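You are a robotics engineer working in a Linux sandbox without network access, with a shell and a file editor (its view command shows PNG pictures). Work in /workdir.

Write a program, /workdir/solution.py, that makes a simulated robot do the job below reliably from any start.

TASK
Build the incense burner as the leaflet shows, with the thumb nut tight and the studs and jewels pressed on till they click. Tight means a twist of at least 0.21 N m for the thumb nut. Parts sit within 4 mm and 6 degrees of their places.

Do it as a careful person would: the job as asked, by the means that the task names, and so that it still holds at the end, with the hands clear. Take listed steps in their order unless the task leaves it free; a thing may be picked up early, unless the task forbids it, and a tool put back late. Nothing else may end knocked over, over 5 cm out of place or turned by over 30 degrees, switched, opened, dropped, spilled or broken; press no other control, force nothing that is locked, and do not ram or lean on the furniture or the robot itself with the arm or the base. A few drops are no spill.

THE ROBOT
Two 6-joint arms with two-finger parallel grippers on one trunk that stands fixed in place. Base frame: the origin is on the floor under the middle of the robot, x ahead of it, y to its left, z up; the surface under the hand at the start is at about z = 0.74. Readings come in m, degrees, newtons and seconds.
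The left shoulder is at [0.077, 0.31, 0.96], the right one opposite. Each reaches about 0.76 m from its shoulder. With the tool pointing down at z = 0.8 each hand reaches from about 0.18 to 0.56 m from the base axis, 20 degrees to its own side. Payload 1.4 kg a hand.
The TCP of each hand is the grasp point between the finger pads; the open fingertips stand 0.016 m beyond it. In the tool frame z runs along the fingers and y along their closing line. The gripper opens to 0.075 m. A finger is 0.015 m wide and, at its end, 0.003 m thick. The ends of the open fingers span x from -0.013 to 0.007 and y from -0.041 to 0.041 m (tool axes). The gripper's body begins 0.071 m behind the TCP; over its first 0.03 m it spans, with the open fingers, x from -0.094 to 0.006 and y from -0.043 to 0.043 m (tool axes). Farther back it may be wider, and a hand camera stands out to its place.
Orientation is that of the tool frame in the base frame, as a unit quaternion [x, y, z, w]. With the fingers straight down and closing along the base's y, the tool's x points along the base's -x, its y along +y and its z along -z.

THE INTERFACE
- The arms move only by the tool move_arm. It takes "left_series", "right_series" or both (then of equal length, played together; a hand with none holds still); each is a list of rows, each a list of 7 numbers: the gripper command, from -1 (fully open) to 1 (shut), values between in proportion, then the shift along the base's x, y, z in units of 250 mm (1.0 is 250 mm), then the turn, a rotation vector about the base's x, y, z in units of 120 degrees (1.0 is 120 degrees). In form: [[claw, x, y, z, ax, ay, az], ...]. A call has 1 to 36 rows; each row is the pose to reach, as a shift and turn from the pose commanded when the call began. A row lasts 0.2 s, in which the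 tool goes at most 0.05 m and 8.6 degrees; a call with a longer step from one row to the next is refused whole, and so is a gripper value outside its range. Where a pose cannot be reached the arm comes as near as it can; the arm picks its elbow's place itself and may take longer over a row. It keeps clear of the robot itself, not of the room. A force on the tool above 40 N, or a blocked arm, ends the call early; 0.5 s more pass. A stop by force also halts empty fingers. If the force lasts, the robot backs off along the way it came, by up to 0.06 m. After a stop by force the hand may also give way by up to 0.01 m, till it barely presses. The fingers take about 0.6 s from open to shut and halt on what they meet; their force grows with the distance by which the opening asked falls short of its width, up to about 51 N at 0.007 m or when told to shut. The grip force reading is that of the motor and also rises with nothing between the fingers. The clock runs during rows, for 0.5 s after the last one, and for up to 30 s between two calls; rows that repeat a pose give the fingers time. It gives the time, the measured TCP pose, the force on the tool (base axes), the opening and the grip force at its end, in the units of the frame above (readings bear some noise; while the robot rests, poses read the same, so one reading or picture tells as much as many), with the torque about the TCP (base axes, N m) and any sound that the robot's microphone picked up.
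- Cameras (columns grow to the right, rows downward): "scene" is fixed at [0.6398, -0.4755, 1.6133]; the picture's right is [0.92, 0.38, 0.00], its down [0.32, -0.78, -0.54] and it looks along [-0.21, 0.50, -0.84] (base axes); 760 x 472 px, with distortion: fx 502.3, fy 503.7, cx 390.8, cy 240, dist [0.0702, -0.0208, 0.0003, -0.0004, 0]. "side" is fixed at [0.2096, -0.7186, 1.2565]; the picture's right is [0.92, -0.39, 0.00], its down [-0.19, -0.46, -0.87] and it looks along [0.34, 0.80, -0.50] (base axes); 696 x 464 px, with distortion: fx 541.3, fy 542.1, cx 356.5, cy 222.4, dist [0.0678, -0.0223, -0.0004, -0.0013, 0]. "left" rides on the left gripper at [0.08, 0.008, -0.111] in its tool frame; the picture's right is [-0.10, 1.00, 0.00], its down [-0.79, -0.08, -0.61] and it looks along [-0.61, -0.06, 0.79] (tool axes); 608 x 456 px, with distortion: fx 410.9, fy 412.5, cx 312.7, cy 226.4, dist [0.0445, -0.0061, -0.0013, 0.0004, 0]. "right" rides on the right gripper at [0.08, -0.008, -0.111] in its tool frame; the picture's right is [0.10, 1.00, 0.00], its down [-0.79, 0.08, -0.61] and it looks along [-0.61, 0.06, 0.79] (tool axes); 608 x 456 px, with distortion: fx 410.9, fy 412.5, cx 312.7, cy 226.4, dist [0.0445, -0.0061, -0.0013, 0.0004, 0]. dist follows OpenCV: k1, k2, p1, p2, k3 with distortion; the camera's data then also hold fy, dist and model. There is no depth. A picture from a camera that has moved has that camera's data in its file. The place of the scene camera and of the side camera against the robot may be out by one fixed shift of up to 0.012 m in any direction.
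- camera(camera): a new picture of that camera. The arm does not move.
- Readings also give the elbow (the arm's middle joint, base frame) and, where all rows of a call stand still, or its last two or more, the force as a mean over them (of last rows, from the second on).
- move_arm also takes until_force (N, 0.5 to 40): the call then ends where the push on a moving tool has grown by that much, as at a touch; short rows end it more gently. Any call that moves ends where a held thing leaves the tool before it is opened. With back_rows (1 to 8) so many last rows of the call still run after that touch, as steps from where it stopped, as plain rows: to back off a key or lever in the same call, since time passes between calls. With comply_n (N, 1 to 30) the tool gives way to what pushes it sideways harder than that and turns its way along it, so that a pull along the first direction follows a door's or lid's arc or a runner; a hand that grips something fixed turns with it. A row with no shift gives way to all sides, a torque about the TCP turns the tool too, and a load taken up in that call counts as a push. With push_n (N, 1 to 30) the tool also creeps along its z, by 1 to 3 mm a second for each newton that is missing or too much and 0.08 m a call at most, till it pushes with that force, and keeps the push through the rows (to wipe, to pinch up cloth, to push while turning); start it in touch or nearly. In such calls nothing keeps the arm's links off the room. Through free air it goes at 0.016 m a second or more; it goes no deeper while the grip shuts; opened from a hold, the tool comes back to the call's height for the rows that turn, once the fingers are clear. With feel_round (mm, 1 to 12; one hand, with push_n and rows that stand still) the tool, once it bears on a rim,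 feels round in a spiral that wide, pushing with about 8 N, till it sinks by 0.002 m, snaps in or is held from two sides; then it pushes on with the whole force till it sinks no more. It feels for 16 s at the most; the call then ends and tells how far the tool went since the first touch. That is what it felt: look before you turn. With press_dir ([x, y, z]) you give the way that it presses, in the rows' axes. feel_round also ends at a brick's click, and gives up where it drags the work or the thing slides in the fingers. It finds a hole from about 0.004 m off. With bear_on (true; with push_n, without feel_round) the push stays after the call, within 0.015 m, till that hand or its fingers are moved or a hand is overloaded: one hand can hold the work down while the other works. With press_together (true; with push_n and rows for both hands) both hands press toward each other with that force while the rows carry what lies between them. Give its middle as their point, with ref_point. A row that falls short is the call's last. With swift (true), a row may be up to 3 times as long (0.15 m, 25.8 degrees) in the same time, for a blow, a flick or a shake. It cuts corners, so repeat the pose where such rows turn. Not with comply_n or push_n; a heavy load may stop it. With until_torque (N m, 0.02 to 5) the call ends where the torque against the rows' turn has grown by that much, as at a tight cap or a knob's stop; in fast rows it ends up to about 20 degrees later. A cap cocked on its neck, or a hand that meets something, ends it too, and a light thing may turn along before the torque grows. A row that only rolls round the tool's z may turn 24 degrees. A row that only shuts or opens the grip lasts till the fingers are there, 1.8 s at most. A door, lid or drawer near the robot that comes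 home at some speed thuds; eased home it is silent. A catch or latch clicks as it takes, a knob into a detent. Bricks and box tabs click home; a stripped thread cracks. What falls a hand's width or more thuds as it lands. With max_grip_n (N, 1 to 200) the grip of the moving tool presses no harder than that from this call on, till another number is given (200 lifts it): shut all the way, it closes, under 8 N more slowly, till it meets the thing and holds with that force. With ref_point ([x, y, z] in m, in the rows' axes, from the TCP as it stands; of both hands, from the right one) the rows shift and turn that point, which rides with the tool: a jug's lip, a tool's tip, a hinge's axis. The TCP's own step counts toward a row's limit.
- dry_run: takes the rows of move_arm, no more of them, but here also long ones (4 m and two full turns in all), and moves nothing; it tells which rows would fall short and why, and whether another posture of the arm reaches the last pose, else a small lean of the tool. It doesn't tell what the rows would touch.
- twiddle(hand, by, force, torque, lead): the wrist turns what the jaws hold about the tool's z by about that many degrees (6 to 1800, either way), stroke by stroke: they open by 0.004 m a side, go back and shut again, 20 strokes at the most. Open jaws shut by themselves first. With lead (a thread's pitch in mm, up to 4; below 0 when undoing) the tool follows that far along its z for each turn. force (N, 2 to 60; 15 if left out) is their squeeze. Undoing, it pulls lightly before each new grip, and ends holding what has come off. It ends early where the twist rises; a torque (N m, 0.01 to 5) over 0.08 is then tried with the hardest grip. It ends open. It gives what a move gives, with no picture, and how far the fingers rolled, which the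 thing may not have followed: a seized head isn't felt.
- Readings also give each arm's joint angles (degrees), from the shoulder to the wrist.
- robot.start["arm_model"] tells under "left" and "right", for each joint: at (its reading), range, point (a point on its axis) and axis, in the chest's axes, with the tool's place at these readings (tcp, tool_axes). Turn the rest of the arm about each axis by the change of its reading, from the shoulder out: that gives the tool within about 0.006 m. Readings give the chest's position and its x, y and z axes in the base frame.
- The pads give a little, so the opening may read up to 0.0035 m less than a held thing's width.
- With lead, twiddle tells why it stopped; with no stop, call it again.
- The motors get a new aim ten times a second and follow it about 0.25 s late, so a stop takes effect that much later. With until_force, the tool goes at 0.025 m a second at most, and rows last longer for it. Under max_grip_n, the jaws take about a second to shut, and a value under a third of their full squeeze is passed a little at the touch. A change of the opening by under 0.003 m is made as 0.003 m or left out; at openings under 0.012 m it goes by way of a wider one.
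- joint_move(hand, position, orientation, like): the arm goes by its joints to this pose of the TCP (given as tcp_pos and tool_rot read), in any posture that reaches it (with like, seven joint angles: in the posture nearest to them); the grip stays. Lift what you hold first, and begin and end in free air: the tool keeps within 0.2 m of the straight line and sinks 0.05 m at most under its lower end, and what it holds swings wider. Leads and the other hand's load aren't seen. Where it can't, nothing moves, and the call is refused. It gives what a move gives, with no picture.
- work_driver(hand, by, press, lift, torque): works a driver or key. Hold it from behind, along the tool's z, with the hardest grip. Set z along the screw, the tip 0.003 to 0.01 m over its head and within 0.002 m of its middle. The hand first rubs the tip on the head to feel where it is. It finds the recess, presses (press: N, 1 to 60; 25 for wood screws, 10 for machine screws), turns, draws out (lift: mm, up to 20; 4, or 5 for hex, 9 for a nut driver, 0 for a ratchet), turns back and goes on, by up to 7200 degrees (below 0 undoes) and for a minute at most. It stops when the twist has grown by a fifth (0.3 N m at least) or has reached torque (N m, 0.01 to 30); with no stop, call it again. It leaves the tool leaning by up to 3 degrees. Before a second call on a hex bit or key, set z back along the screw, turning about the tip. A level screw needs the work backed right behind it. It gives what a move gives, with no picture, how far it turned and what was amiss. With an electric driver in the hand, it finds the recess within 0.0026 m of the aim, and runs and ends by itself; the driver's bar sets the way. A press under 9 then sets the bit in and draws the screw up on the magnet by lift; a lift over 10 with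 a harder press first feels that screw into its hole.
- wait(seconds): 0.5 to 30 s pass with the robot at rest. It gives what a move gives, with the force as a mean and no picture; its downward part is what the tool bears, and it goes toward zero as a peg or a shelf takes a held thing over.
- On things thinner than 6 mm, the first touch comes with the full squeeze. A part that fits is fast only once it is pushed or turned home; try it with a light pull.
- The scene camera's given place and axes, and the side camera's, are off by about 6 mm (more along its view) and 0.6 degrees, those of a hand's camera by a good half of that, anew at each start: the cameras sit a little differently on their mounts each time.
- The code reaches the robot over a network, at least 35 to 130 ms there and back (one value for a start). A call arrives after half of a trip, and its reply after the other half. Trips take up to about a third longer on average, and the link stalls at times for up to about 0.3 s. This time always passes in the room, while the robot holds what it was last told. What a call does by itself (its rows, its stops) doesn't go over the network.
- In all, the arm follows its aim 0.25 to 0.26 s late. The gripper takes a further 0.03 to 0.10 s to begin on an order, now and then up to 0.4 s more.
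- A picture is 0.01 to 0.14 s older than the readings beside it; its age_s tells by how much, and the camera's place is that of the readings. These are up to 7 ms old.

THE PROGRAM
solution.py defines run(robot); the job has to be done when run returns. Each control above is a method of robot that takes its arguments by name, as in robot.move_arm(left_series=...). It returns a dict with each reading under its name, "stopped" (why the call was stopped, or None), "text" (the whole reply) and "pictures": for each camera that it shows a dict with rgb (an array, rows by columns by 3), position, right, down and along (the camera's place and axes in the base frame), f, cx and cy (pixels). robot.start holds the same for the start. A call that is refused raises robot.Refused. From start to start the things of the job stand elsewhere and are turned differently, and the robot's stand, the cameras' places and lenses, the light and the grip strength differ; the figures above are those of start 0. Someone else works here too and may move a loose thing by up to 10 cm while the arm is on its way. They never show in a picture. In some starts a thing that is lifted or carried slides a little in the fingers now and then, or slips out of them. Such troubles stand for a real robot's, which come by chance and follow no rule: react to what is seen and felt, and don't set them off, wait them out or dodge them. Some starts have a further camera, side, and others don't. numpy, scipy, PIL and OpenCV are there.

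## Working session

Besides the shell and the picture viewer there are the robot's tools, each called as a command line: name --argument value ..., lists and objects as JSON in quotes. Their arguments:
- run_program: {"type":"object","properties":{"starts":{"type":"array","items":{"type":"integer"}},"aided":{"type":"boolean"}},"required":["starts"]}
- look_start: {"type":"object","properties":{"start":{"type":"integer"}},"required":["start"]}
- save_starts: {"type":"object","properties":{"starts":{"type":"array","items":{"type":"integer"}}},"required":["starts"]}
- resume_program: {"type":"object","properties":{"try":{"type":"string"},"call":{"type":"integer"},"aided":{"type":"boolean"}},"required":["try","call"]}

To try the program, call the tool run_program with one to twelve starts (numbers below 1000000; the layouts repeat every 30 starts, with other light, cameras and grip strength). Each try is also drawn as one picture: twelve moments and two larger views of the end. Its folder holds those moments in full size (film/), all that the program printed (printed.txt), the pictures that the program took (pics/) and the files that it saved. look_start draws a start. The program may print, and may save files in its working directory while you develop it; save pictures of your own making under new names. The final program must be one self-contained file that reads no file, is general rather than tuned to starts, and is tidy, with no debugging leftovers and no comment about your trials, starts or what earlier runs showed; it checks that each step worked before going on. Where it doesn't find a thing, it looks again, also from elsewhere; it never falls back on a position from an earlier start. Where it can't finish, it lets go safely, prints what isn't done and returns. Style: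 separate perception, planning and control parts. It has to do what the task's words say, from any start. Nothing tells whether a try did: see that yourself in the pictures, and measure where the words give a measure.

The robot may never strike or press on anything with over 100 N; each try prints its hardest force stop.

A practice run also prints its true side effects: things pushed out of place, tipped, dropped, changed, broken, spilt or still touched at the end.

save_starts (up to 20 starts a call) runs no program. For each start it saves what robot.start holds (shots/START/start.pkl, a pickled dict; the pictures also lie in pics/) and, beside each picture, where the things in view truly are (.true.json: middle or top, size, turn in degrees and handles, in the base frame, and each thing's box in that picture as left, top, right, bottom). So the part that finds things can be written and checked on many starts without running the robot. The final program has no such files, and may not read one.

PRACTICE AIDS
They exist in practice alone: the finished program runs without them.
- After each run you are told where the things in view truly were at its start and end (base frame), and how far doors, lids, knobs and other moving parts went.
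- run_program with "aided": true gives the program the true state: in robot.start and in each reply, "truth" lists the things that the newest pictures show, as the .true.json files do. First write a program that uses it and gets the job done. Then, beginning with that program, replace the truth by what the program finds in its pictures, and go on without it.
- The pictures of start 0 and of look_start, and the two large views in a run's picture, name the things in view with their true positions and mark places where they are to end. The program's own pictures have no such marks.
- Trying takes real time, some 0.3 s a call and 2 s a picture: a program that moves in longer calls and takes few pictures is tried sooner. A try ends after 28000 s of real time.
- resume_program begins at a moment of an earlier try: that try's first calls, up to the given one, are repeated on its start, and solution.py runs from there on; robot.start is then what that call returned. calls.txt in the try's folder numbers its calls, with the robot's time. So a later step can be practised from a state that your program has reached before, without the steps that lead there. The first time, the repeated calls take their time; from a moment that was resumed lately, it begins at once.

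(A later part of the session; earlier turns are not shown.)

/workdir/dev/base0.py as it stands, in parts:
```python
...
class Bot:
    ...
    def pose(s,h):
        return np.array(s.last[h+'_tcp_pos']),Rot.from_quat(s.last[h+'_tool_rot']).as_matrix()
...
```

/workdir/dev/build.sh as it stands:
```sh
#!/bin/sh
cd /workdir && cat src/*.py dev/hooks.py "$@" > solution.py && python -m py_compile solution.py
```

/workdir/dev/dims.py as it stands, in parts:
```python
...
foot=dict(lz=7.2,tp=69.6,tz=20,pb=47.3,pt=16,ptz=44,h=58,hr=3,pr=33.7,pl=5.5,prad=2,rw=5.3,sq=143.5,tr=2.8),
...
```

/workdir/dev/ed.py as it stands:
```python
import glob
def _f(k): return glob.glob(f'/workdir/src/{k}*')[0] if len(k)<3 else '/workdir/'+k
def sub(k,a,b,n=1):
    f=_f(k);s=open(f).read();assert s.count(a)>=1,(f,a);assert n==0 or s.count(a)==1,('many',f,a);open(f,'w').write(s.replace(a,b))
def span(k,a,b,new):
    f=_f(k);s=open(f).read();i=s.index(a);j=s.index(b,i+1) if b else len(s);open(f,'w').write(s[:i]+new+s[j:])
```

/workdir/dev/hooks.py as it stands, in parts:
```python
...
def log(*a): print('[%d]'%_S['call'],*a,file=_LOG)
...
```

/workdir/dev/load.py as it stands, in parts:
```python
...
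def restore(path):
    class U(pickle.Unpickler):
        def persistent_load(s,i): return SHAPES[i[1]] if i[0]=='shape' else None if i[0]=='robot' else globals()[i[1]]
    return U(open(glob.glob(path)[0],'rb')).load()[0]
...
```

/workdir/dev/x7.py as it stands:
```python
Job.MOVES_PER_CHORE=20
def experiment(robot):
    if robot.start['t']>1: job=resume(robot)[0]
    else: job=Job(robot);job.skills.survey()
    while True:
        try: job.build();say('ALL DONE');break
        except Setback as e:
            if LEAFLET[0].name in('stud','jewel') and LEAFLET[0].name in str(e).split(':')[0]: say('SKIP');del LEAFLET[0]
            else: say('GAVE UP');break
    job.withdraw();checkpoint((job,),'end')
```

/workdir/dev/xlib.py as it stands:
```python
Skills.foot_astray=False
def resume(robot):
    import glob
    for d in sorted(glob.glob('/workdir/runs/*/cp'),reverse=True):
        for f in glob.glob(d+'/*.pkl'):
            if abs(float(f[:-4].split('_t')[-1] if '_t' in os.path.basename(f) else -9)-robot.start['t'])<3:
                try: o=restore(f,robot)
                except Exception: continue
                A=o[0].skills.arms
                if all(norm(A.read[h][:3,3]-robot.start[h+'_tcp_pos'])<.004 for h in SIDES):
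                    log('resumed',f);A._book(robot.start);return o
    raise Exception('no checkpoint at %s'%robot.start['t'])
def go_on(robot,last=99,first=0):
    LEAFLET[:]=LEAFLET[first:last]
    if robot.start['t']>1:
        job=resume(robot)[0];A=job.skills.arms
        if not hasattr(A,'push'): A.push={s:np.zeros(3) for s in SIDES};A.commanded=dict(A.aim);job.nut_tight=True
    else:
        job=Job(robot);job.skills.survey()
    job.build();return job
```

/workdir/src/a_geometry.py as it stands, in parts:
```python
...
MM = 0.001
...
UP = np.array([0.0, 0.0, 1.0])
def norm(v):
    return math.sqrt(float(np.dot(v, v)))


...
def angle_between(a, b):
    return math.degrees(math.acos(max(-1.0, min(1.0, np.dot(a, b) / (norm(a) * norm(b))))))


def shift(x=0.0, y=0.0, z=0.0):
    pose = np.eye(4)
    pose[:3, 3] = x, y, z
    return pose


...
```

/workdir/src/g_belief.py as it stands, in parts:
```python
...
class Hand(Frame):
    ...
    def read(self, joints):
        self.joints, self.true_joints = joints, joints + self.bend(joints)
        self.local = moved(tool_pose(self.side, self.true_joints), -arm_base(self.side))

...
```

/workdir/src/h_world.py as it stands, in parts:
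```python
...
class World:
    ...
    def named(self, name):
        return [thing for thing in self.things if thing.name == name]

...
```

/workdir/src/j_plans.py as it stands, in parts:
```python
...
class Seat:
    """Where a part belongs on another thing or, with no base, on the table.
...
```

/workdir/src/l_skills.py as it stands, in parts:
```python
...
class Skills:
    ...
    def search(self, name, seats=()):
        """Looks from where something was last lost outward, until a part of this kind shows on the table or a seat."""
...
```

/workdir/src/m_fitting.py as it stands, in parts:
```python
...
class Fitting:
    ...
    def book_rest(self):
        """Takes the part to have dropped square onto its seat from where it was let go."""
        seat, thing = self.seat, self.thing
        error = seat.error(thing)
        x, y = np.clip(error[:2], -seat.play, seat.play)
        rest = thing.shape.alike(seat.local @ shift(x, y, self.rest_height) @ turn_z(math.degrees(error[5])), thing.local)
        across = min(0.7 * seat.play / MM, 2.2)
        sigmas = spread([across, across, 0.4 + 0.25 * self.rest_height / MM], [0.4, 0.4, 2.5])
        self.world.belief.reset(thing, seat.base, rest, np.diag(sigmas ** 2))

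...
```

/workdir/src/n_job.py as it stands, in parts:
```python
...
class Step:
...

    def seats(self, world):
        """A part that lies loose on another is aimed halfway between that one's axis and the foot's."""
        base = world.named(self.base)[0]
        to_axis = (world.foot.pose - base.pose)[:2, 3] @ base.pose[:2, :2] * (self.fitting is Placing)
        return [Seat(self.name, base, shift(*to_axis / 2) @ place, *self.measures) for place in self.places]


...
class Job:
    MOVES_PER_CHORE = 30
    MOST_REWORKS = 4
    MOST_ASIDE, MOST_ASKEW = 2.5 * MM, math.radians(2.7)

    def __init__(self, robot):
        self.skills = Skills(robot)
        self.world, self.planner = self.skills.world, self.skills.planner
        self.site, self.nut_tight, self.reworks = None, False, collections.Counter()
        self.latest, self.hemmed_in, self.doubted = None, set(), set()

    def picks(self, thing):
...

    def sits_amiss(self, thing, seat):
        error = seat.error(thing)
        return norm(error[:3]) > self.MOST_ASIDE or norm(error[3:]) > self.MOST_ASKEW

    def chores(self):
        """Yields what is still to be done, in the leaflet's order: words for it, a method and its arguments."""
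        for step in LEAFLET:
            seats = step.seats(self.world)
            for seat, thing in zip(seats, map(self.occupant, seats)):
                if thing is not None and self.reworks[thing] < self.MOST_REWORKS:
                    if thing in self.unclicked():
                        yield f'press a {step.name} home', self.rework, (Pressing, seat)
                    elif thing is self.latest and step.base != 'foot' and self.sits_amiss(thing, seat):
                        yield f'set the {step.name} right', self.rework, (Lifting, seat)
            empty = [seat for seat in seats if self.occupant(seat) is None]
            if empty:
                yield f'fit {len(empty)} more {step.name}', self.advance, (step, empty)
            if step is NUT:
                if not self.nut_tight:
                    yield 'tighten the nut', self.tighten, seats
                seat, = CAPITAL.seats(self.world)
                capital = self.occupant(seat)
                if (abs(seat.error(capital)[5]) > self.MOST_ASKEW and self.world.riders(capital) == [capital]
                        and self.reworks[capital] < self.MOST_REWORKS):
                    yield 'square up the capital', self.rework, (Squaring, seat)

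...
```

```bash
cd /workdir && cat runs/035_start198/printed.txt | head -20; tail -3 runs/035_start198/calls.txt | cut -c1-200; for s in 198 196 187 200; do echo == $s; grep -E "## (DONE|refit) (body|liner|grate|lid|Lifting)" runs/035_start$s/log.txt | cut -c1-150; done; cat dev/load.py
```

```text
1083 1594.4 s move_arm
1084 1594.5 s camera
1085 1597.9 s move_arm
== 198
[981] ## DONE body [ 0.7  0.9 -0.   0.  -0.3  0.4]  cpu 122
[1016] ## DONE liner [ 1.5 -0.2 -0.2 -0.2  0.2 -0.2]  cpu 126
[1052] ## DONE grate [ 0.3  0.9 -0.  -0.7  0.6  0. ]  cpu 130
[1084] ## DONE lid [ 0.   1.6  0.7  0.6  0.5 -0.5]  cpu 133
== 196
[930] ## DONE body [-0.1 -0.2 -0.3 -0.3 -0.1 -0.4]  cpu 111
[953] ## DONE liner [-0.9 -0.5 -0.  -0.3 -0.  -0.3]  cpu 113
[981] ## DONE grate [-2.   2.5  0.  -0.4 -0.5  0. ]  cpu 116
[981] ## refit Lifting grate [-1.8  2.5  0.  -0.4 -0.5  0. ]
[1005] ## DONE grate [ 0.5 -1.   0.1 -0.3  0.5  0. ]  cpu 118
[1028] ## DONE lid [ 1.4  0.3  0.4  0.7 -0.3  1.9]  cpu 120
== 187
[929] ## DONE body [ 0.7 -1.5 -0.3  0.2  0.1 -2.4]  cpu 110
[955] ## DONE liner [ 0.4  0.5  0.2 -0.3  0.  -0.1]  cpu 113
[975] ## DONE grate [-1.7  0.5  0.   0.4 -0.3  0. ]  cpu 116
[995] ## DONE lid [ 0.5  0.4  0.5  0.3 -0.3  0. ]  cpu 118
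== 200
[1004] ## DONE body [ 1.   0.1 -0.2  0.  -0.3  0.1]  cpu 121
[1048] ## DONE liner [ 0.7 -0.6 -0.  -0.1  0.4  0. ]  cpu 125
[1067] ## DONE grate [-0.   0.4 -0.2  0.1 -0.5 -0. ]  cpu 127
[1090] ## DONE lid [ 1.1  1.8  1.   0.4 -0.2 -0.2]  cpu 129
import glob,pickle,time,sys
for f in sorted(glob.glob('/workdir/src/*.py')): exec(compile(open(f).read(),f,'exec'))
np.set_printoptions(precision=2,suppress=True,linewidth=200)
def entries(run):
    for t,c,r,l in pickle.load(open(f'/workdir/runs/{run}/log.pkl','rb')):
        p=Picture(c,r['pictures'][c]);p.raw=r['pictures'][c]['rgb'];p.tag=t;p.l=l;p.run=run
        if c in SIDES:
            p.tool=pose_from_reading(l[c+'_tcp_pos'],l[c+'_tool_rot']);p.q=joints_from_reading(c,l[c+'_joint angles'])
            p.mask_fingers(inverse(p.tool)@p.nominal,l[c+'_finger_gap'])
        yield p
def draw(p,pix,sc=3,pad=12,size=None,cols=None):
    lo=np.maximum(pix.min(0)-pad,0).astype(int);hi=np.minimum(pix.max(0)+pad,[p.width,p.height]).astype(int)
    if size: sc=size/max(hi-lo)
    im=(255*(np.clip(p.rgb[lo[1]:hi[1],lo[0]:hi[0],::-1],0,255)/255.)**.65).astype(np.uint8)
    im=cv2.resize(im,None,fx=sc,fy=sc,interpolation=cv2.INTER_CUBIC)
    for i,u in enumerate((pix-lo+.5)*sc-.5): cv2.circle(im,(int(u[0]*16),int(u[1]*16)),14,(0,255,0) if cols is None or cols[i] else (0,0,255),-1,cv2.LINE_AA,4)
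    return im
def sheet(ims,cols,out='/workdir/dev/v.png'):
    h=max(i.shape[0] for i in ims); w=max(i.shape[1] for i in ims)
    ims=[cv2.copyMakeBorder(i,0,h-i.shape[0],0,w-i.shape[1],0) for i in ims]
    while len(ims)%cols: ims.append(np.zeros_like(ims[0]))
    cv2.imwrite(out,np.vstack([np.hstack(ims[i:i+cols]) for i in range(0,len(ims),cols)]))
def label(im,t): cv2.putText(im,t,(2,12),0,.42,(0,255,255),1);return im
RUNS6=['006_start%d'%s for s in (0,1,3,7,9,17,21,44)]
exec(open('/workdir/dev/dims.py').read())
def viewer(p,shape):
    def at(T):
        m=shape.outline(inverse(T)[:3,3]);k=p.shows(apply(T,m[0]));return [c[k] for c in m]
    return at
def true_pose(t):
    n=NAMES[t['name']];c=t['centre']
    return shift(c[0],c[1],c[2]-t['size'][2]/2 if abs(c[2]-t['size'][2]/2-.74)>.002 else .74)@turn_z(t['yaw'])
def cam_prior(p,cam,T,sd=spread(4,2.5),own=spread(1,1)):
    L=lever(T[:3,3]-p.tool[:3,3]);C=L@np.diag(sd**2)@L.T+np.diag(own**2);A=twist_axes(cam[:3,:3].T);return A@C@A.T
def restore(path):
    class U(pickle.Unpickler):
        def persistent_load(s,i): return SHAPES[i[1]] if i[0]=='shape' else None if i[0]=='robot' else globals()[i[1]]
    return U(open(glob.glob(path)[0],'rb')).load()[0]
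import json,functools
@functools.cache
def _index(run):
    d=glob.glob('/workdir/runs/'+run.replace('s','_start') if '_' not in run else '/workdir/runs/'+run)[0]
    calls=[int(l.split()[0]) for l in open(d+'/calls.txt') if 'camera' in l]
    fs=[f for f in sorted(glob.glob(d+'/pics/*.png'),key=lambda f:int(os.path.basename(f).split('_')[0])) if not os.path.basename(f).startswith('000')]
    return d,dict(zip(calls[::-1],fs[::-1]))
def shot(run,call,mount=None,gap=None):
    f=_index(run)[1][call] if call else None;j=json.load(open(f[:-4]+'.json'));j['rgb']=cv2.imread(f)[...,::-1].copy()
    p=Picture(f[:-4].split('_')[-1],j);p.call=call
    if mount is not None: p.mask_fingers(mount,gap)
    return p
def fits(run): return pickle.load(open(_index(run)[0]+'/fits.pkl','rb')) or []
```

```bash
cd /workdir && cat src/c_parts.py
```

```text
STUD_SEAT = at_mm(58, 58, 19.7)
JEWEL_SEAT = at_mm(33.4, 0, 30.7) @ turn_y(37)
WINDOW = at_mm(38, 0, 50) @ turn_y(96.3)


def body_rim(inset):
    corners = [(43.5, inset - 43.5, 99.7), (43.5, -33, 99.7), (42.4, -22, 89.6)]
    line = np.array(corners + [(x, -y, z) for x, y, z in corners[::-1]]) - [inset, 0, 0]
    return line * MM, UP


SHAPES = {shape.name: shape for shape in [
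    Shape('foot', [Solid('square', WOOD, [(0, 0), (72, 0), (72, 7), (70, 7), (70, 19.7), (47.7, 19.7), (16, 44), (0, 44)]),
                   rod('square', GREY, 5.9, 44, 143.5), rod('round', GREY, 2.9, 143.5, 164),
                   rod('round', BRASS, 2.2, 0, 5.7, pose=JEWEL_SEAT, fourfold=True)],
          [(circle(2.6, STUD_SEAT), UP)], period=90, coloured=(-1, 40 * MM)),
    Shape('stud', [Solid('round', BRASS, [(0, -9.85), (1.2, -9.85), (2.17, -8.85), (2.17, 0), (0, 0)], crisp=False),
                   Solid('round', BRASS, [(0, 0), (6.9, 0), (6.9, 7.5), (0.3, 11.8), (0, 11.8)])]),
    Shape('jewel', [rod('round', BRASS, 8, 0, 8),
                    Solid('round', RED, [(0, 8), (7.1, 8), (3.9, 12), (0, 12)], crisp=False)]),
    Shape('band', [bored(BRASS, 9, [(14, 0), (18.8, 1.3), (18.8, 8.7), (14, 10)])]),
    Shape('bead', [bored(CREAM, 8.9, [(11.3, 0), (17.5, 3.3), (21.7, 8), (23.8, 12.5), (23.8, 19.5), (21.7, 24),
                                      (17.5, 28.7), (11.3, 32)], 0.4)]),
    Shape('neck', [bored(WOOD, 8.9, [(13, 0), (13, 8), (27.7, 14.7), (27.7, 24)])]),
    Shape('capital', [Solid('square', WOOD, [(6.5, 0), (41.7, 0), (42, 10), (23.4, 10), (23.5, 26), (6.5, 26)])],
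          period=90),
    Shape('washer', [bored(GREY, 3.4, [(12.9, 0), (12.9, 6)])], coloured=(5 * MM, 1)),
    Shape('nut', [rod('round', GREY, 14.4, 6.5, 14.6, bore=3.2), rod('round', GREY, 6, 0, 6.5, bore=3.2, outlined=False)],
          coloured=(14 * MM, 1)),
    Shape('body', [Solid('square', CREAM, [(24.6, 0), (32.3, 0), (42.4, 89.6), (34.7, 89.6)]),
                   rod('square', CREAM, 3, 89.6, 99, pose=at_mm(39.5, 37, 0), stretch=2, fourfold=True, outlined=False)],
          [body_rim(0), body_rim(7.7), (circle(10.8, WINDOW), WINDOW[:3, 2])], period=90, edges_below=88 * MM),
    Shape('liner', [Solid('square', BRASS, [(0, 0), (25.4, 0), (29.2, 36), (28.2, 36), (24.6, 1.5), (0, 1.5)]),
                    rod('square', BRASS, 7.4, 35, 36, pose=at_mm(36.6, 0, 0), stretch=7.8, fourfold=True)], period=90),
    Shape('grate', [rod('round', GREY, 21, 0, 1.5), rod('round', GREY, 4, 1.5, 9, outlined=False),
                    rod('round', GREY, 6.3, 9, 21)]),
    Shape('lid', [Solid('square', BRASS, [(0, 0), (26, 0), (26, 7.6), (30.5, 7.6), (30.5, 8.2), (7.9, 30), (0, 30)]),
                  Solid('round', BRASS, [(0, 30), (5.4, 30), (5.4, 34), (8.7, 36.4), (8.7, 46.8), (0.5, 53), (0, 53)])],
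          period=90),
    Shape('strip', [rod('square', CREAM, 15, 0, 12, stretch=65)], period=180),
]}
COUNTS = {name: {'stud': 4, 'jewel': 4, 'band': 2}.get(name, 1) for name in SHAPES}
```

```bash
cd /workdir && cat > dev/t26.py <<'E'
import glob,re,numpy as np,sys
np.set_printoptions(precision=1,suppress=True,linewidth=200)
arr=lambda l:np.array(re.search(r'\[([^\]]*)\]',l[l.index(']')+1:]).group(1).split(),float)
for name in ('liner','grate','lid'):
    print(name)
    for f in sorted(sum((glob.glob('runs/%s_*/log.txt'%r) for r in sys.argv[1:]),[])):
        last=None
        for l in open(f):
            if 'look %s AT'%name in l: last=arr(l)
            if '## DONE '+name in l: d=arr(l);print('  ',f[5:17],l.split()[0],last,'->',d[:3],'shift %.1f'%np.linalg.norm((d-last)[:2]))
E
python dev/t26.py 035
```

```text
liner
   035_start181 [1012] [ 0.5 -0.2 -7.1  0.1 -0.2  0.2] -> [ 0.6 -1.1 -0.2] shift 0.9
   035_start187 [955] [ 0.4  0.8 -5.6  0.2 -0.  -0.1] -> [0.4 0.5 0.2] shift 0.3
   035_start189 [947] [ 0.1 -0.4 -4.9 -0.1  0.2  0.2] -> [ 0.3  0.3 -0.2] shift 0.7
   035_start192 [1129] [ 0.1  0.2 -5.3 -0.2  0.1  0.1] -> [1.  1.1 0. ] shift 1.3
   035_start193 [961] [ 0.3 -0.4 -5.5  0.2 -0.2 -0. ] -> [ 0.1 -0.9  0.3] shift 0.5
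   035_start194 [1120] [ 0.9  0.2 -6.2 -0.1 -0.  -0.2] -> [ 0.7  1.1 -0.4] shift 0.9
   035_start195 [1018] [-0.2  0.3 -5.5 -0.   0.3  0. ] -> [ 0.5  0.2 -0.3] shift 0.7
   035_start196 [953] [ 0.1 -0.1 -5.9 -0.2 -0.3 -0.2] -> [-0.9 -0.5 -0. ] shift 1.1
   035_start198 [1016] [ 0.9 -0.4 -5.9 -0.1 -0.1 -0.2] -> [ 1.5 -0.2 -0.2] shift 0.6
   035_start199 [1020] [ 0.7 -0.8 -6.6  0.1  0.1 -0.1] -> [ 0.8 -1.1 -0.4] shift 0.3
   035_start200 [1048] [ 0.6  0.2 -7.2  0.2 -0.1  0.1] -> [ 0.7 -0.6 -0. ] shift 0.8
grate
   035_start181 [1037] [ -0.4   0.  -23.1  -0.    0.   -0. ] -> [-0.3 -0.  -0.1] shift 0.1
   035_start187 [975] [ -0.7   0.3 -22.4  -0.1  -0.1   0. ] -> [-1.7  0.5  0. ] shift 1.0
   035_start189 [971] [  0.8  -0.5 -24.1  -0.6   1.9  -0. ] -> [ 0.7 -0.9 -0. ] shift 0.4
   035_start192 [1156] [  0.3  -0.1 -23.5   0.1   0.2   0. ] -> [ 0.5  0.  -0. ] shift 0.2
   035_start193 [984] [ -0.    0.4 -22.5  -0.1   0.1   0. ] -> [-0.8 -0.4  0. ] shift 1.1
   035_start194 [1142] [  0.6  -0.6 -24.1  -0.1  -0.1  -0. ] -> [ 0.9 -0.   0. ] shift 0.7
   035_start195 [1039] [  0.2  -0.4 -22.9  -0.6  -0.4  -0. ] -> [-0.4 -0.6  0. ] shift 0.6
   035_start196 [981] [ -0.3   1.  -23.7   0.5   0.3  -0. ] -> [-2.   2.5  0. ] shift 2.3
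   035_start196 [1005] [  0.6  -0.7 -23.4  -0.2  -0.    0. ] -> [ 0.5 -1.   0.1] shift 0.3
   035_start198 [1052] [ -0.    0.2 -23.3   0.3   0.1  -0. ] -> [ 0.3  0.9 -0. ] shift 0.8
   035_start199 [1057] [  0.1  -0.3 -24.3  -2.1   2.2   0. ] -> [0.6 1.  0. ] shift 1.4
   035_start200 [1067] [  1.1   0.5 -24.    1.5  -3.1   0. ] -> [-0.   0.4 -0.2] shift 1.1
lid
   035_start181 [1061] [ 0.5 -0.1 -4.6  0.2  0.1 -0.3] -> [-0.8 -1.3  0.8] shift 1.8
   035_start187 [995] [-0.2  0.4 -4.5  0.2  0.1  0.2] -> [0.5 0.4 0.5] shift 0.7
   035_start189 [997] [-0.5 -0.9 -3.9 -0.3  0.3 -0. ] -> [-1.7 -2.7  1. ] shift 2.2
   035_start189 [1014] [-0.2  0.8 -5.3  0.  -0.2 -0. ] -> [-1.1  2.   0.9] shift 1.5
   035_start192 [1178] [-0.4 -0.1 -6.2 -0.1 -0.  -0.3] -> [ 0.2 -1.1  0.6] shift 1.2
   035_start193 [1008] [-0.   0.8 -4.4  0.4 -0.3  0.3] -> [0.8 1.8 0.6] shift 1.3
   035_start194 [1169] [ 0.6 -0.4 -5.6  0.3 -0.2  0.4] -> [-1.1 -1.6  0.6] shift 2.1
   035_start195 [1061] [ 0.1  0.2 -4.7 -0.   0.  -0.1] -> [-1.  -0.8  0.8] shift 1.5
   035_start196 [1028] [ 0.9 -0.1 -4.7 -0.2 -0.5  0.2] -> [1.4 0.3 0.4] shift 0.6
   035_start198 [1084] [ 0.6  1.  -4.6  0.2  0.  -0.2] -> [0.  1.6 0.7] shift 0.8
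   035_start199 [1082] [-1.  -0.  -4.8 -0.1  0.4  0. ] -> [-1.2 -1.   0.8] shift 1.0
   035_start200 [1090] [ 0.1  0.2 -4.9 -0.  -0.2  0. ] -> [1.1 1.8 1. ] shift 1.9
```

```bash
cd /workdir && cat > dev/t27.py <<'E'
exec(open('/workdir/dev/load.py').read())
for f in sorted(sum((glob.glob('runs/%s_*/cp/*_end_*'%r) for r in sys.argv[1:]),[])):
    w=restore(f)[0].world;F=w.foot.pose
    print(f[5:17],'foot',(F[:2,3]/MM).round(1),'tilt %.1f'%angle_between(F[:3,2],UP),*['%s %s'%(n,((w.named(n)[0].pose-F)[:2,3]/MM).round(1)) for n in('capital','body','liner','grate','lid') if w.named(n)])
E
python dev/t27.py 035
```

```text
035_start181 foot [376.9  34.5] tilt 0.0 capital [0.3 0.8] body [0.7 1.2] liner [1.2 0.1] grate [ 0.8 -0.3] lid [1.4 1. ]
035_start187 foot [363.2 -19.3] tilt 0.1 capital [ 0.5 -0.4] body [-0.7 -1.9] liner [-1.1 -1.1] grate [-2.4 -0.8] lid [-0.4 -0.2]
035_start189 foot [372.9  58.2] tilt 0.1 capital [-0.6 -0.2] body [-1.   1.2] liner [-0.7  0.9] grate [-0.9  1.3] lid [ 0.8 -1.2]
035_start192 foot [378.4 -16.1] tilt 0.1 capital [-0.3 -0.1] body [ 0.9 -1.6] liner [-0.6 -0.1] grate [ 0.3 -0.1] lid [ 0.2 -1.1]
035_start193 foot [367.1 -10.7] tilt 0.2 capital [-0.6  0.2] body [-0.8  1.1] liner [-0.9 -0.2] grate [-1.9 -0.3] lid [0.4 1.7]
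035_start194 foot [370.6  58.7] tilt 0.1 capital [-0.2  0.3] body [0.4 1.9] liner [0.3 1.3] grate [-0.7  0.4] lid [0.8 2.1]
035_start195 foot [367.9  50.3] tilt 0.1 capital [-0.2  0.1] body [0.1 0.6] liner [-0.  -0.3] grate [ 1.1 -1.4] lid [ 0.7 -1.1]
035_start196 foot [369.9  40.8] tilt 0.2 capital [0.2 0.2] body [0.5 0.9] liner [-2.5  0.3] grate [-1.4  0.7] lid [-2.3  1.4]
035_start197 foot [ 360.4 -141.4] tilt 0.0 capital [146.6 523.7] body [207.9 205. ] liner [311.2   5.6] grate [155.3  66.6] lid [-16.3 358.1]
035_start198 foot [370.   65.1] tilt 0.1 capital [0.5 0. ] body [ 1.1 -1. ] liner [ 0.1 -0.5] grate [-0.3 -2.3] lid [-0.3 -2. ]
035_start199 foot [366.3  70.7] tilt 0.2 capital [0.4 0.2] body [-0.8 -0. ] liner [-0.4 -1.9] grate [-1.6 -2.1] lid [ 0.9 -0. ]
035_start200 foot [370.8 -36.6] tilt 0.3 capital [-1.1 -0.6] body [-1.2  0.3] liner [-0.2  0.6] grate [-0.3  0.7] lid [1.1 2.3]
```

```bash
cd /workdir && cp -r src dev/src_ctx10a && PYTHONPATH=dev python - <<'E'
from ed import *
sub('n','''        error = seat.error(thing)
        return norm(error[:3]) > self.MOST_ASIDE or norm(error[3:]) > self.MOST_ASKEW
''','''        """Measures from the axis of the part below and, for a part that lies loose on it, from the foot's as well."""
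        error, axes = seat.error(thing), [seat.base] + [self.world.foot] * (seat.play > 2 * MM)
        aside = max(norm((thing.pose - axis.pose)[:2, 3]) for axis in axes)
        return (max(aside, abs(error[2])) > self.MOST_ASIDE * (1 + 0.1 * self.reworks[thing])
                or norm(error[3:]) > self.MOST_ASKEW)
''')
sub('n','MOST_ASIDE, MOST_ASKEW = 2.5 * MM','MOST_ASIDE, MOST_ASKEW = 2.3 * MM')
E
grep -n "class Seat" -A32 src/j_plans.py; cat dev/mock.py | head -50
```

```text
66:class Seat:
67-    """Where a part belongs on another thing or, with no base, on the table.
68-
69-    The part is brought to `rise` above it, meets its peg or hole at `gate` above it,
70-    has `play` to either side once it is on, and is pushed on with `force` at the most.
71-    """
72-
73-    STEEPEST_PUSH = 16  # from the vertical; a flatter push would slide the foot
74-
75-    def __init__(self, name, base, local, rise, gate=0.0, play=0.0, force=0.0, spins=None):
76-        self.name, self.base, self.local = name, base, local
77-        self.rise, self.gate, self.play, self.force = rise, gate, play, force
78-        self.spins = spins or spins_of(SHAPES[name])
79-
80-    @property
81-    def pose(self):
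82-        return self.local if self.base is None else self.base.pose @ self.local
83-
84-    @property
85-    def away(self):
86-        return UP if self.base is None else self.pose[:3, 2]
87-
88-    def push(self, force):
89-        return -force * (turn_z(heading(self.away)) @ turn_y(min(angle_between(self.away, UP), self.STEEPEST_PUSH)))[:3, 2]
90-
91-    def error(self, thing):
92-        """How a thing is off the seat, as a twist in the seat's axes."""
93-        return twist_between(np.eye(4), thing.shape.alike(inverse(self.pose) @ thing.pose, np.eye(4)))
94-
95-
96-class Option:
97-    """A planned move with its cost; it is false where no move was found."""
98-
# offline smoke test of planner + job logic: mock.py CHECKPOINT_GLOB [first]   (perfect motion, no perception)
import glob,sys,os
paths=sorted(glob.glob(os.path.abspath(sys.argv[1])))
os.makedirs('/tmp/mock/%d'%os.getpid(),exist_ok=True);os.chdir('/tmp/mock/%d'%os.getpid())
for f in sorted(glob.glob('/workdir/src/*.py'))+['/workdir/dev/hooks.py']: exec(compile(open(f).read(),f,'exec'))
checkpoint=lambda *a:None
class Mock:
    class Refused(Exception): pass
    def __init__(s): s.start={};s.stop={};s.twist=0
    def move_arm(s,**k):
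        A=s.job.skills.arms;w=A.world;r=dict(stopped=None,text='',t=0)
        for side in SIDES:
            pose,gap=A.read[side],w.hands[side].gap
            if side+'_series' in k:
                rows=np.array(k[side+'_series']);d=np.diff(np.r_[np.zeros((1,6)),rows[:,1:]],axis=0)
                if np.linalg.norm(d[:,:3],axis=1).max()>.2 or np.linalg.norm(d[:,3:],axis=1).max()>8.9/120*1.25: raise s.Refused('step')
                for row in rows:
                    p=twisted(A.commanded[side],row[1:]*spread(250,120))
                    if solve_joints(side,p,-3) is None: r['text']='out of reach row 1: short by 0.01 m'
                    else: pose=p
                gap=(1-rows[-1,0])/2*FULL_GAP
                if abs(rows[-1,0])==1 and side in s.stop: gap=s.stop[side]
                if 13<norm(A.push[side])<15 and len(rows)==7: r['text']+='\nheard: snap'
                if 'until_torque' in k: r['stopped']='torque'
            q=cv2.Rodrigues(pose[:3,:3])[0][:,0];a=norm(q)
            r.update({side+'_tcp_pos':pose[:3,3],side+'_tool_rot':np.r_[q/a*math.sin(a/2),math.cos(a/2)],side+'_finger_gap':gap,side+'_force':[0,0,0],side+'_grasp_force':0,side+'_wrist_torque':[0,0,.5]})
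        return r
@_wrap(Arms,'_stages')
def _(old,s,side,aims,pushes): return [(c,a,pushes[-1]) for c,a,_ in old(s,side,aims,[0*p for p in pushes])]
Arms.picture=lambda s,*a:None
ScrewFitting.LEAST_DEPTH=.002;JewelFitting.LEAST_DEPTH=.0015
World.track=lambda s,*a,**k:True
Skills.lose=Skills.search=World.lies_otherwise=World.detect=World.map_table=World.rests_at=Fitting.bears_on_gate=lambda *a:None
@_wrap(Skills,'close_on')
def _(old,s,side,thing,grasp,*a): s.arms.robot._r.stop[side]=grasp.width;old(s,side,thing,grasp,*a)
@_wrap(Tightening,'grip')
def _(old,s): s.arms.robot._r.stop[s.side]=s.grasp.width;old(s)
if os.path.exists('/workdir/dev/mock_extra.py'): exec(open('/workdir/dev/mock_extra.py').read())
for path in paths:
    name=path.split('/')[-3];_LOG=open('/tmp/mock/%s.txt'%name,'w',buffering=1);t0=time.process_time()
    m=Mock();job=m.job=restore(path,_Robot(m))[0];A=job.skills.arms
    A.free_lead={s:np.zeros(6) for s in SIDES};A.push={s:np.zeros(3) for s in SIDES};A.aim=dict(A.read);A.commanded=dict(A.aim)
    job.__dict__.setdefault('reworks',collections.Counter());job.__dict__.setdefault('hemmed_in',set());job.__dict__.setdefault('doubted',set());job.__dict__.setdefault('latest',None);job.world.__dict__.setdefault('clicked',set());job.__dict__.setdefault('nut_tight',False);job.skills.__dict__.setdefault('foot_astray',False)
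    if 'prepare' in globals(): prepare(job)
    try: job.build();res='ok'
    except Setback as e: res='FAIL %s'%e
    except Exception: res=traceback.format_exc()[-600:]
    L=open('/tmp/mock/%s.txt'%name).read().split('\n')
    print(name,res,'calls',_S['call'],'cpu %.0f'%(time.process_time()-t0),'moves',sum('## move' in l for l in L),dict(collections.Counter(l.split('SETBACK')[1][:50] for l in L if 'SETBACK' in l and 'torque' not in l)),flush=True)
```

```bash
cd /workdir && PYTHONPATH=dev python - <<'E'
from ed import *
sub('n','''    def seats(self, world):
        """A part that lies loose on another is aimed halfway between that one's axis and the foot's."""
        base = world.named(self.base)[0]
        to_axis = (world.foot.pose - base.pose)[:2, 3] @ base.pose[:2, :2] * (self.fitting is Placing)
        return [Seat(self.name, base, shift(*to_axis / 2) @ place, *self.measures) for place in self.places]
''','''    def guides(self, world):
        """What a part has to be in line with: the part that it goes on and, if it lies loose there, the foot too."""
        return world.named(self.base) + [world.foot] * (self.fitting is Placing)

    def seats(self, world):
        base = world.named(self.base)[0]
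        to_middle = np.mean([(guide.pose - base.pose)[:2, 3] for guide in self.guides(world)], 0) @ base.pose[:2, :2]
        return [Seat(self.name, base, shift(*to_middle) @ place, *self.measures) for place in self.places]
''')
sub('n','''    def sits_amiss(self, thing, seat):
        """Measures from the axis of the part below and, for a part that lies loose on it, from the foot's as well."""
        error, axes = seat.error(thing), [seat.base] + [self.world.foot] * (seat.play > 2 * MM)
        aside = max(norm((thing.pose - axis.pose)[:2, 3]) for axis in axes)
''','''    def sits_amiss(self, thing, step, seat):
        error = seat.error(thing)
        aside = max(norm((thing.pose - guide.pose)[:2, 3]) for guide in step.guides(self.world))
''')
sub('n','self.sits_amiss(thing, seat)','self.sits_amiss(thing, step, seat)')
E
ls runs/035_start197/cp | head -40 | tr '\n' ' '; cat dev/mock_extra.py; timeout 550 python dev/mock.py 'runs/035_start197/cp/0599*'
```

```text
0037_stud_t77.2.pkl 0133_stud_t204.6.pkl 0183_stud_t274.5.pkl 0185_stud_t280.2.pkl 0279_stud_t415.7.pkl 0283_stud_t434.5.pkl 0338_jewel_t510.9.pkl 0433_jewel_t636.1.pkl 0454_jewel_t665.4.pkl 0481_jewel_t704.8.pkl 0501_jewel_t732.6.pkl 0528_jewel_t770.1.pkl 0546_jewel_t791.9.pkl 0566_jewel_t819.2.pkl 0599_band_t866.7.pkl 0617_band_t889.9.pkl 0624_band_t898.4.pkl 0631_band_t906.5.pkl 0636_band_t914.5.pkl 0666_band_t957.6.pkl 0690_band_t986.6.pkl 0695_band_t994.6.pkl 0702_band_t1003.0.pkl 0709_band_t1011.5.pkl 0716_band_t1020.1.pkl 0723_band_t1028.4.pkl 0730_band_t1036.6.pkl 0735_band_t1044.6.pkl 0742_band_t1052.4.pkl 0747_band_t1060.7.pkl 0754_band_t1068.5.pkl 0759_band_t1077.0.pkl 0766_band_t1084.9.pkl 0773_band_t1093.7.pkl 0792_end_t1117.5.pkl _pr=plan_route
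def plan_route(o,goal,**k):
    r=_pr(o,goal,**k)
    if r is None and _S.setdefault('nf',0)<int(os.environ.get('NF',0)):
        _S['nf']+=1;h=o.hand;print('NOWAY',h.side,h.joints.round(),goal.round(),'clear',[round(o.clearance(h.joints+(goal-h.joints)*u)/MM) for u in np.linspace(0,1,12)])
        for q in (h.joints,goal):
            b=np.concatenate([h.balls(q),carried(h.pose_at(q),o.load)]);g=o.gaps(b);i=g.argmin();print('   ball',i,'of',2*len(FINGER_BALLS),len(h.balls()),(b[i]/MM).round(),'room',o.room.distance(b[i:i+1,:3])/MM-b[i,3]/MM,'arm',ball_gaps(b[i:i+1],o.other_arm)/MM)
        for dz in (.02,.04,.09,.16):
            q=h.joints_for(moved(h.pose,UP*dz));print('   up',dz,q if q is None else round(o.clearance(q)/MM),end='')
        print()
    return r
035_start197 ok calls 817 cpu 9 moves 13 {}
```

```bash
cd /workdir && dev/build.sh dev/xlib.py dev/x7.py && wc solution.py && df -h /workdir | tail -1
```

```text
  3240  17242 157900 solution.py
/dev/vda        252G  3.7G   78G   5% /
```

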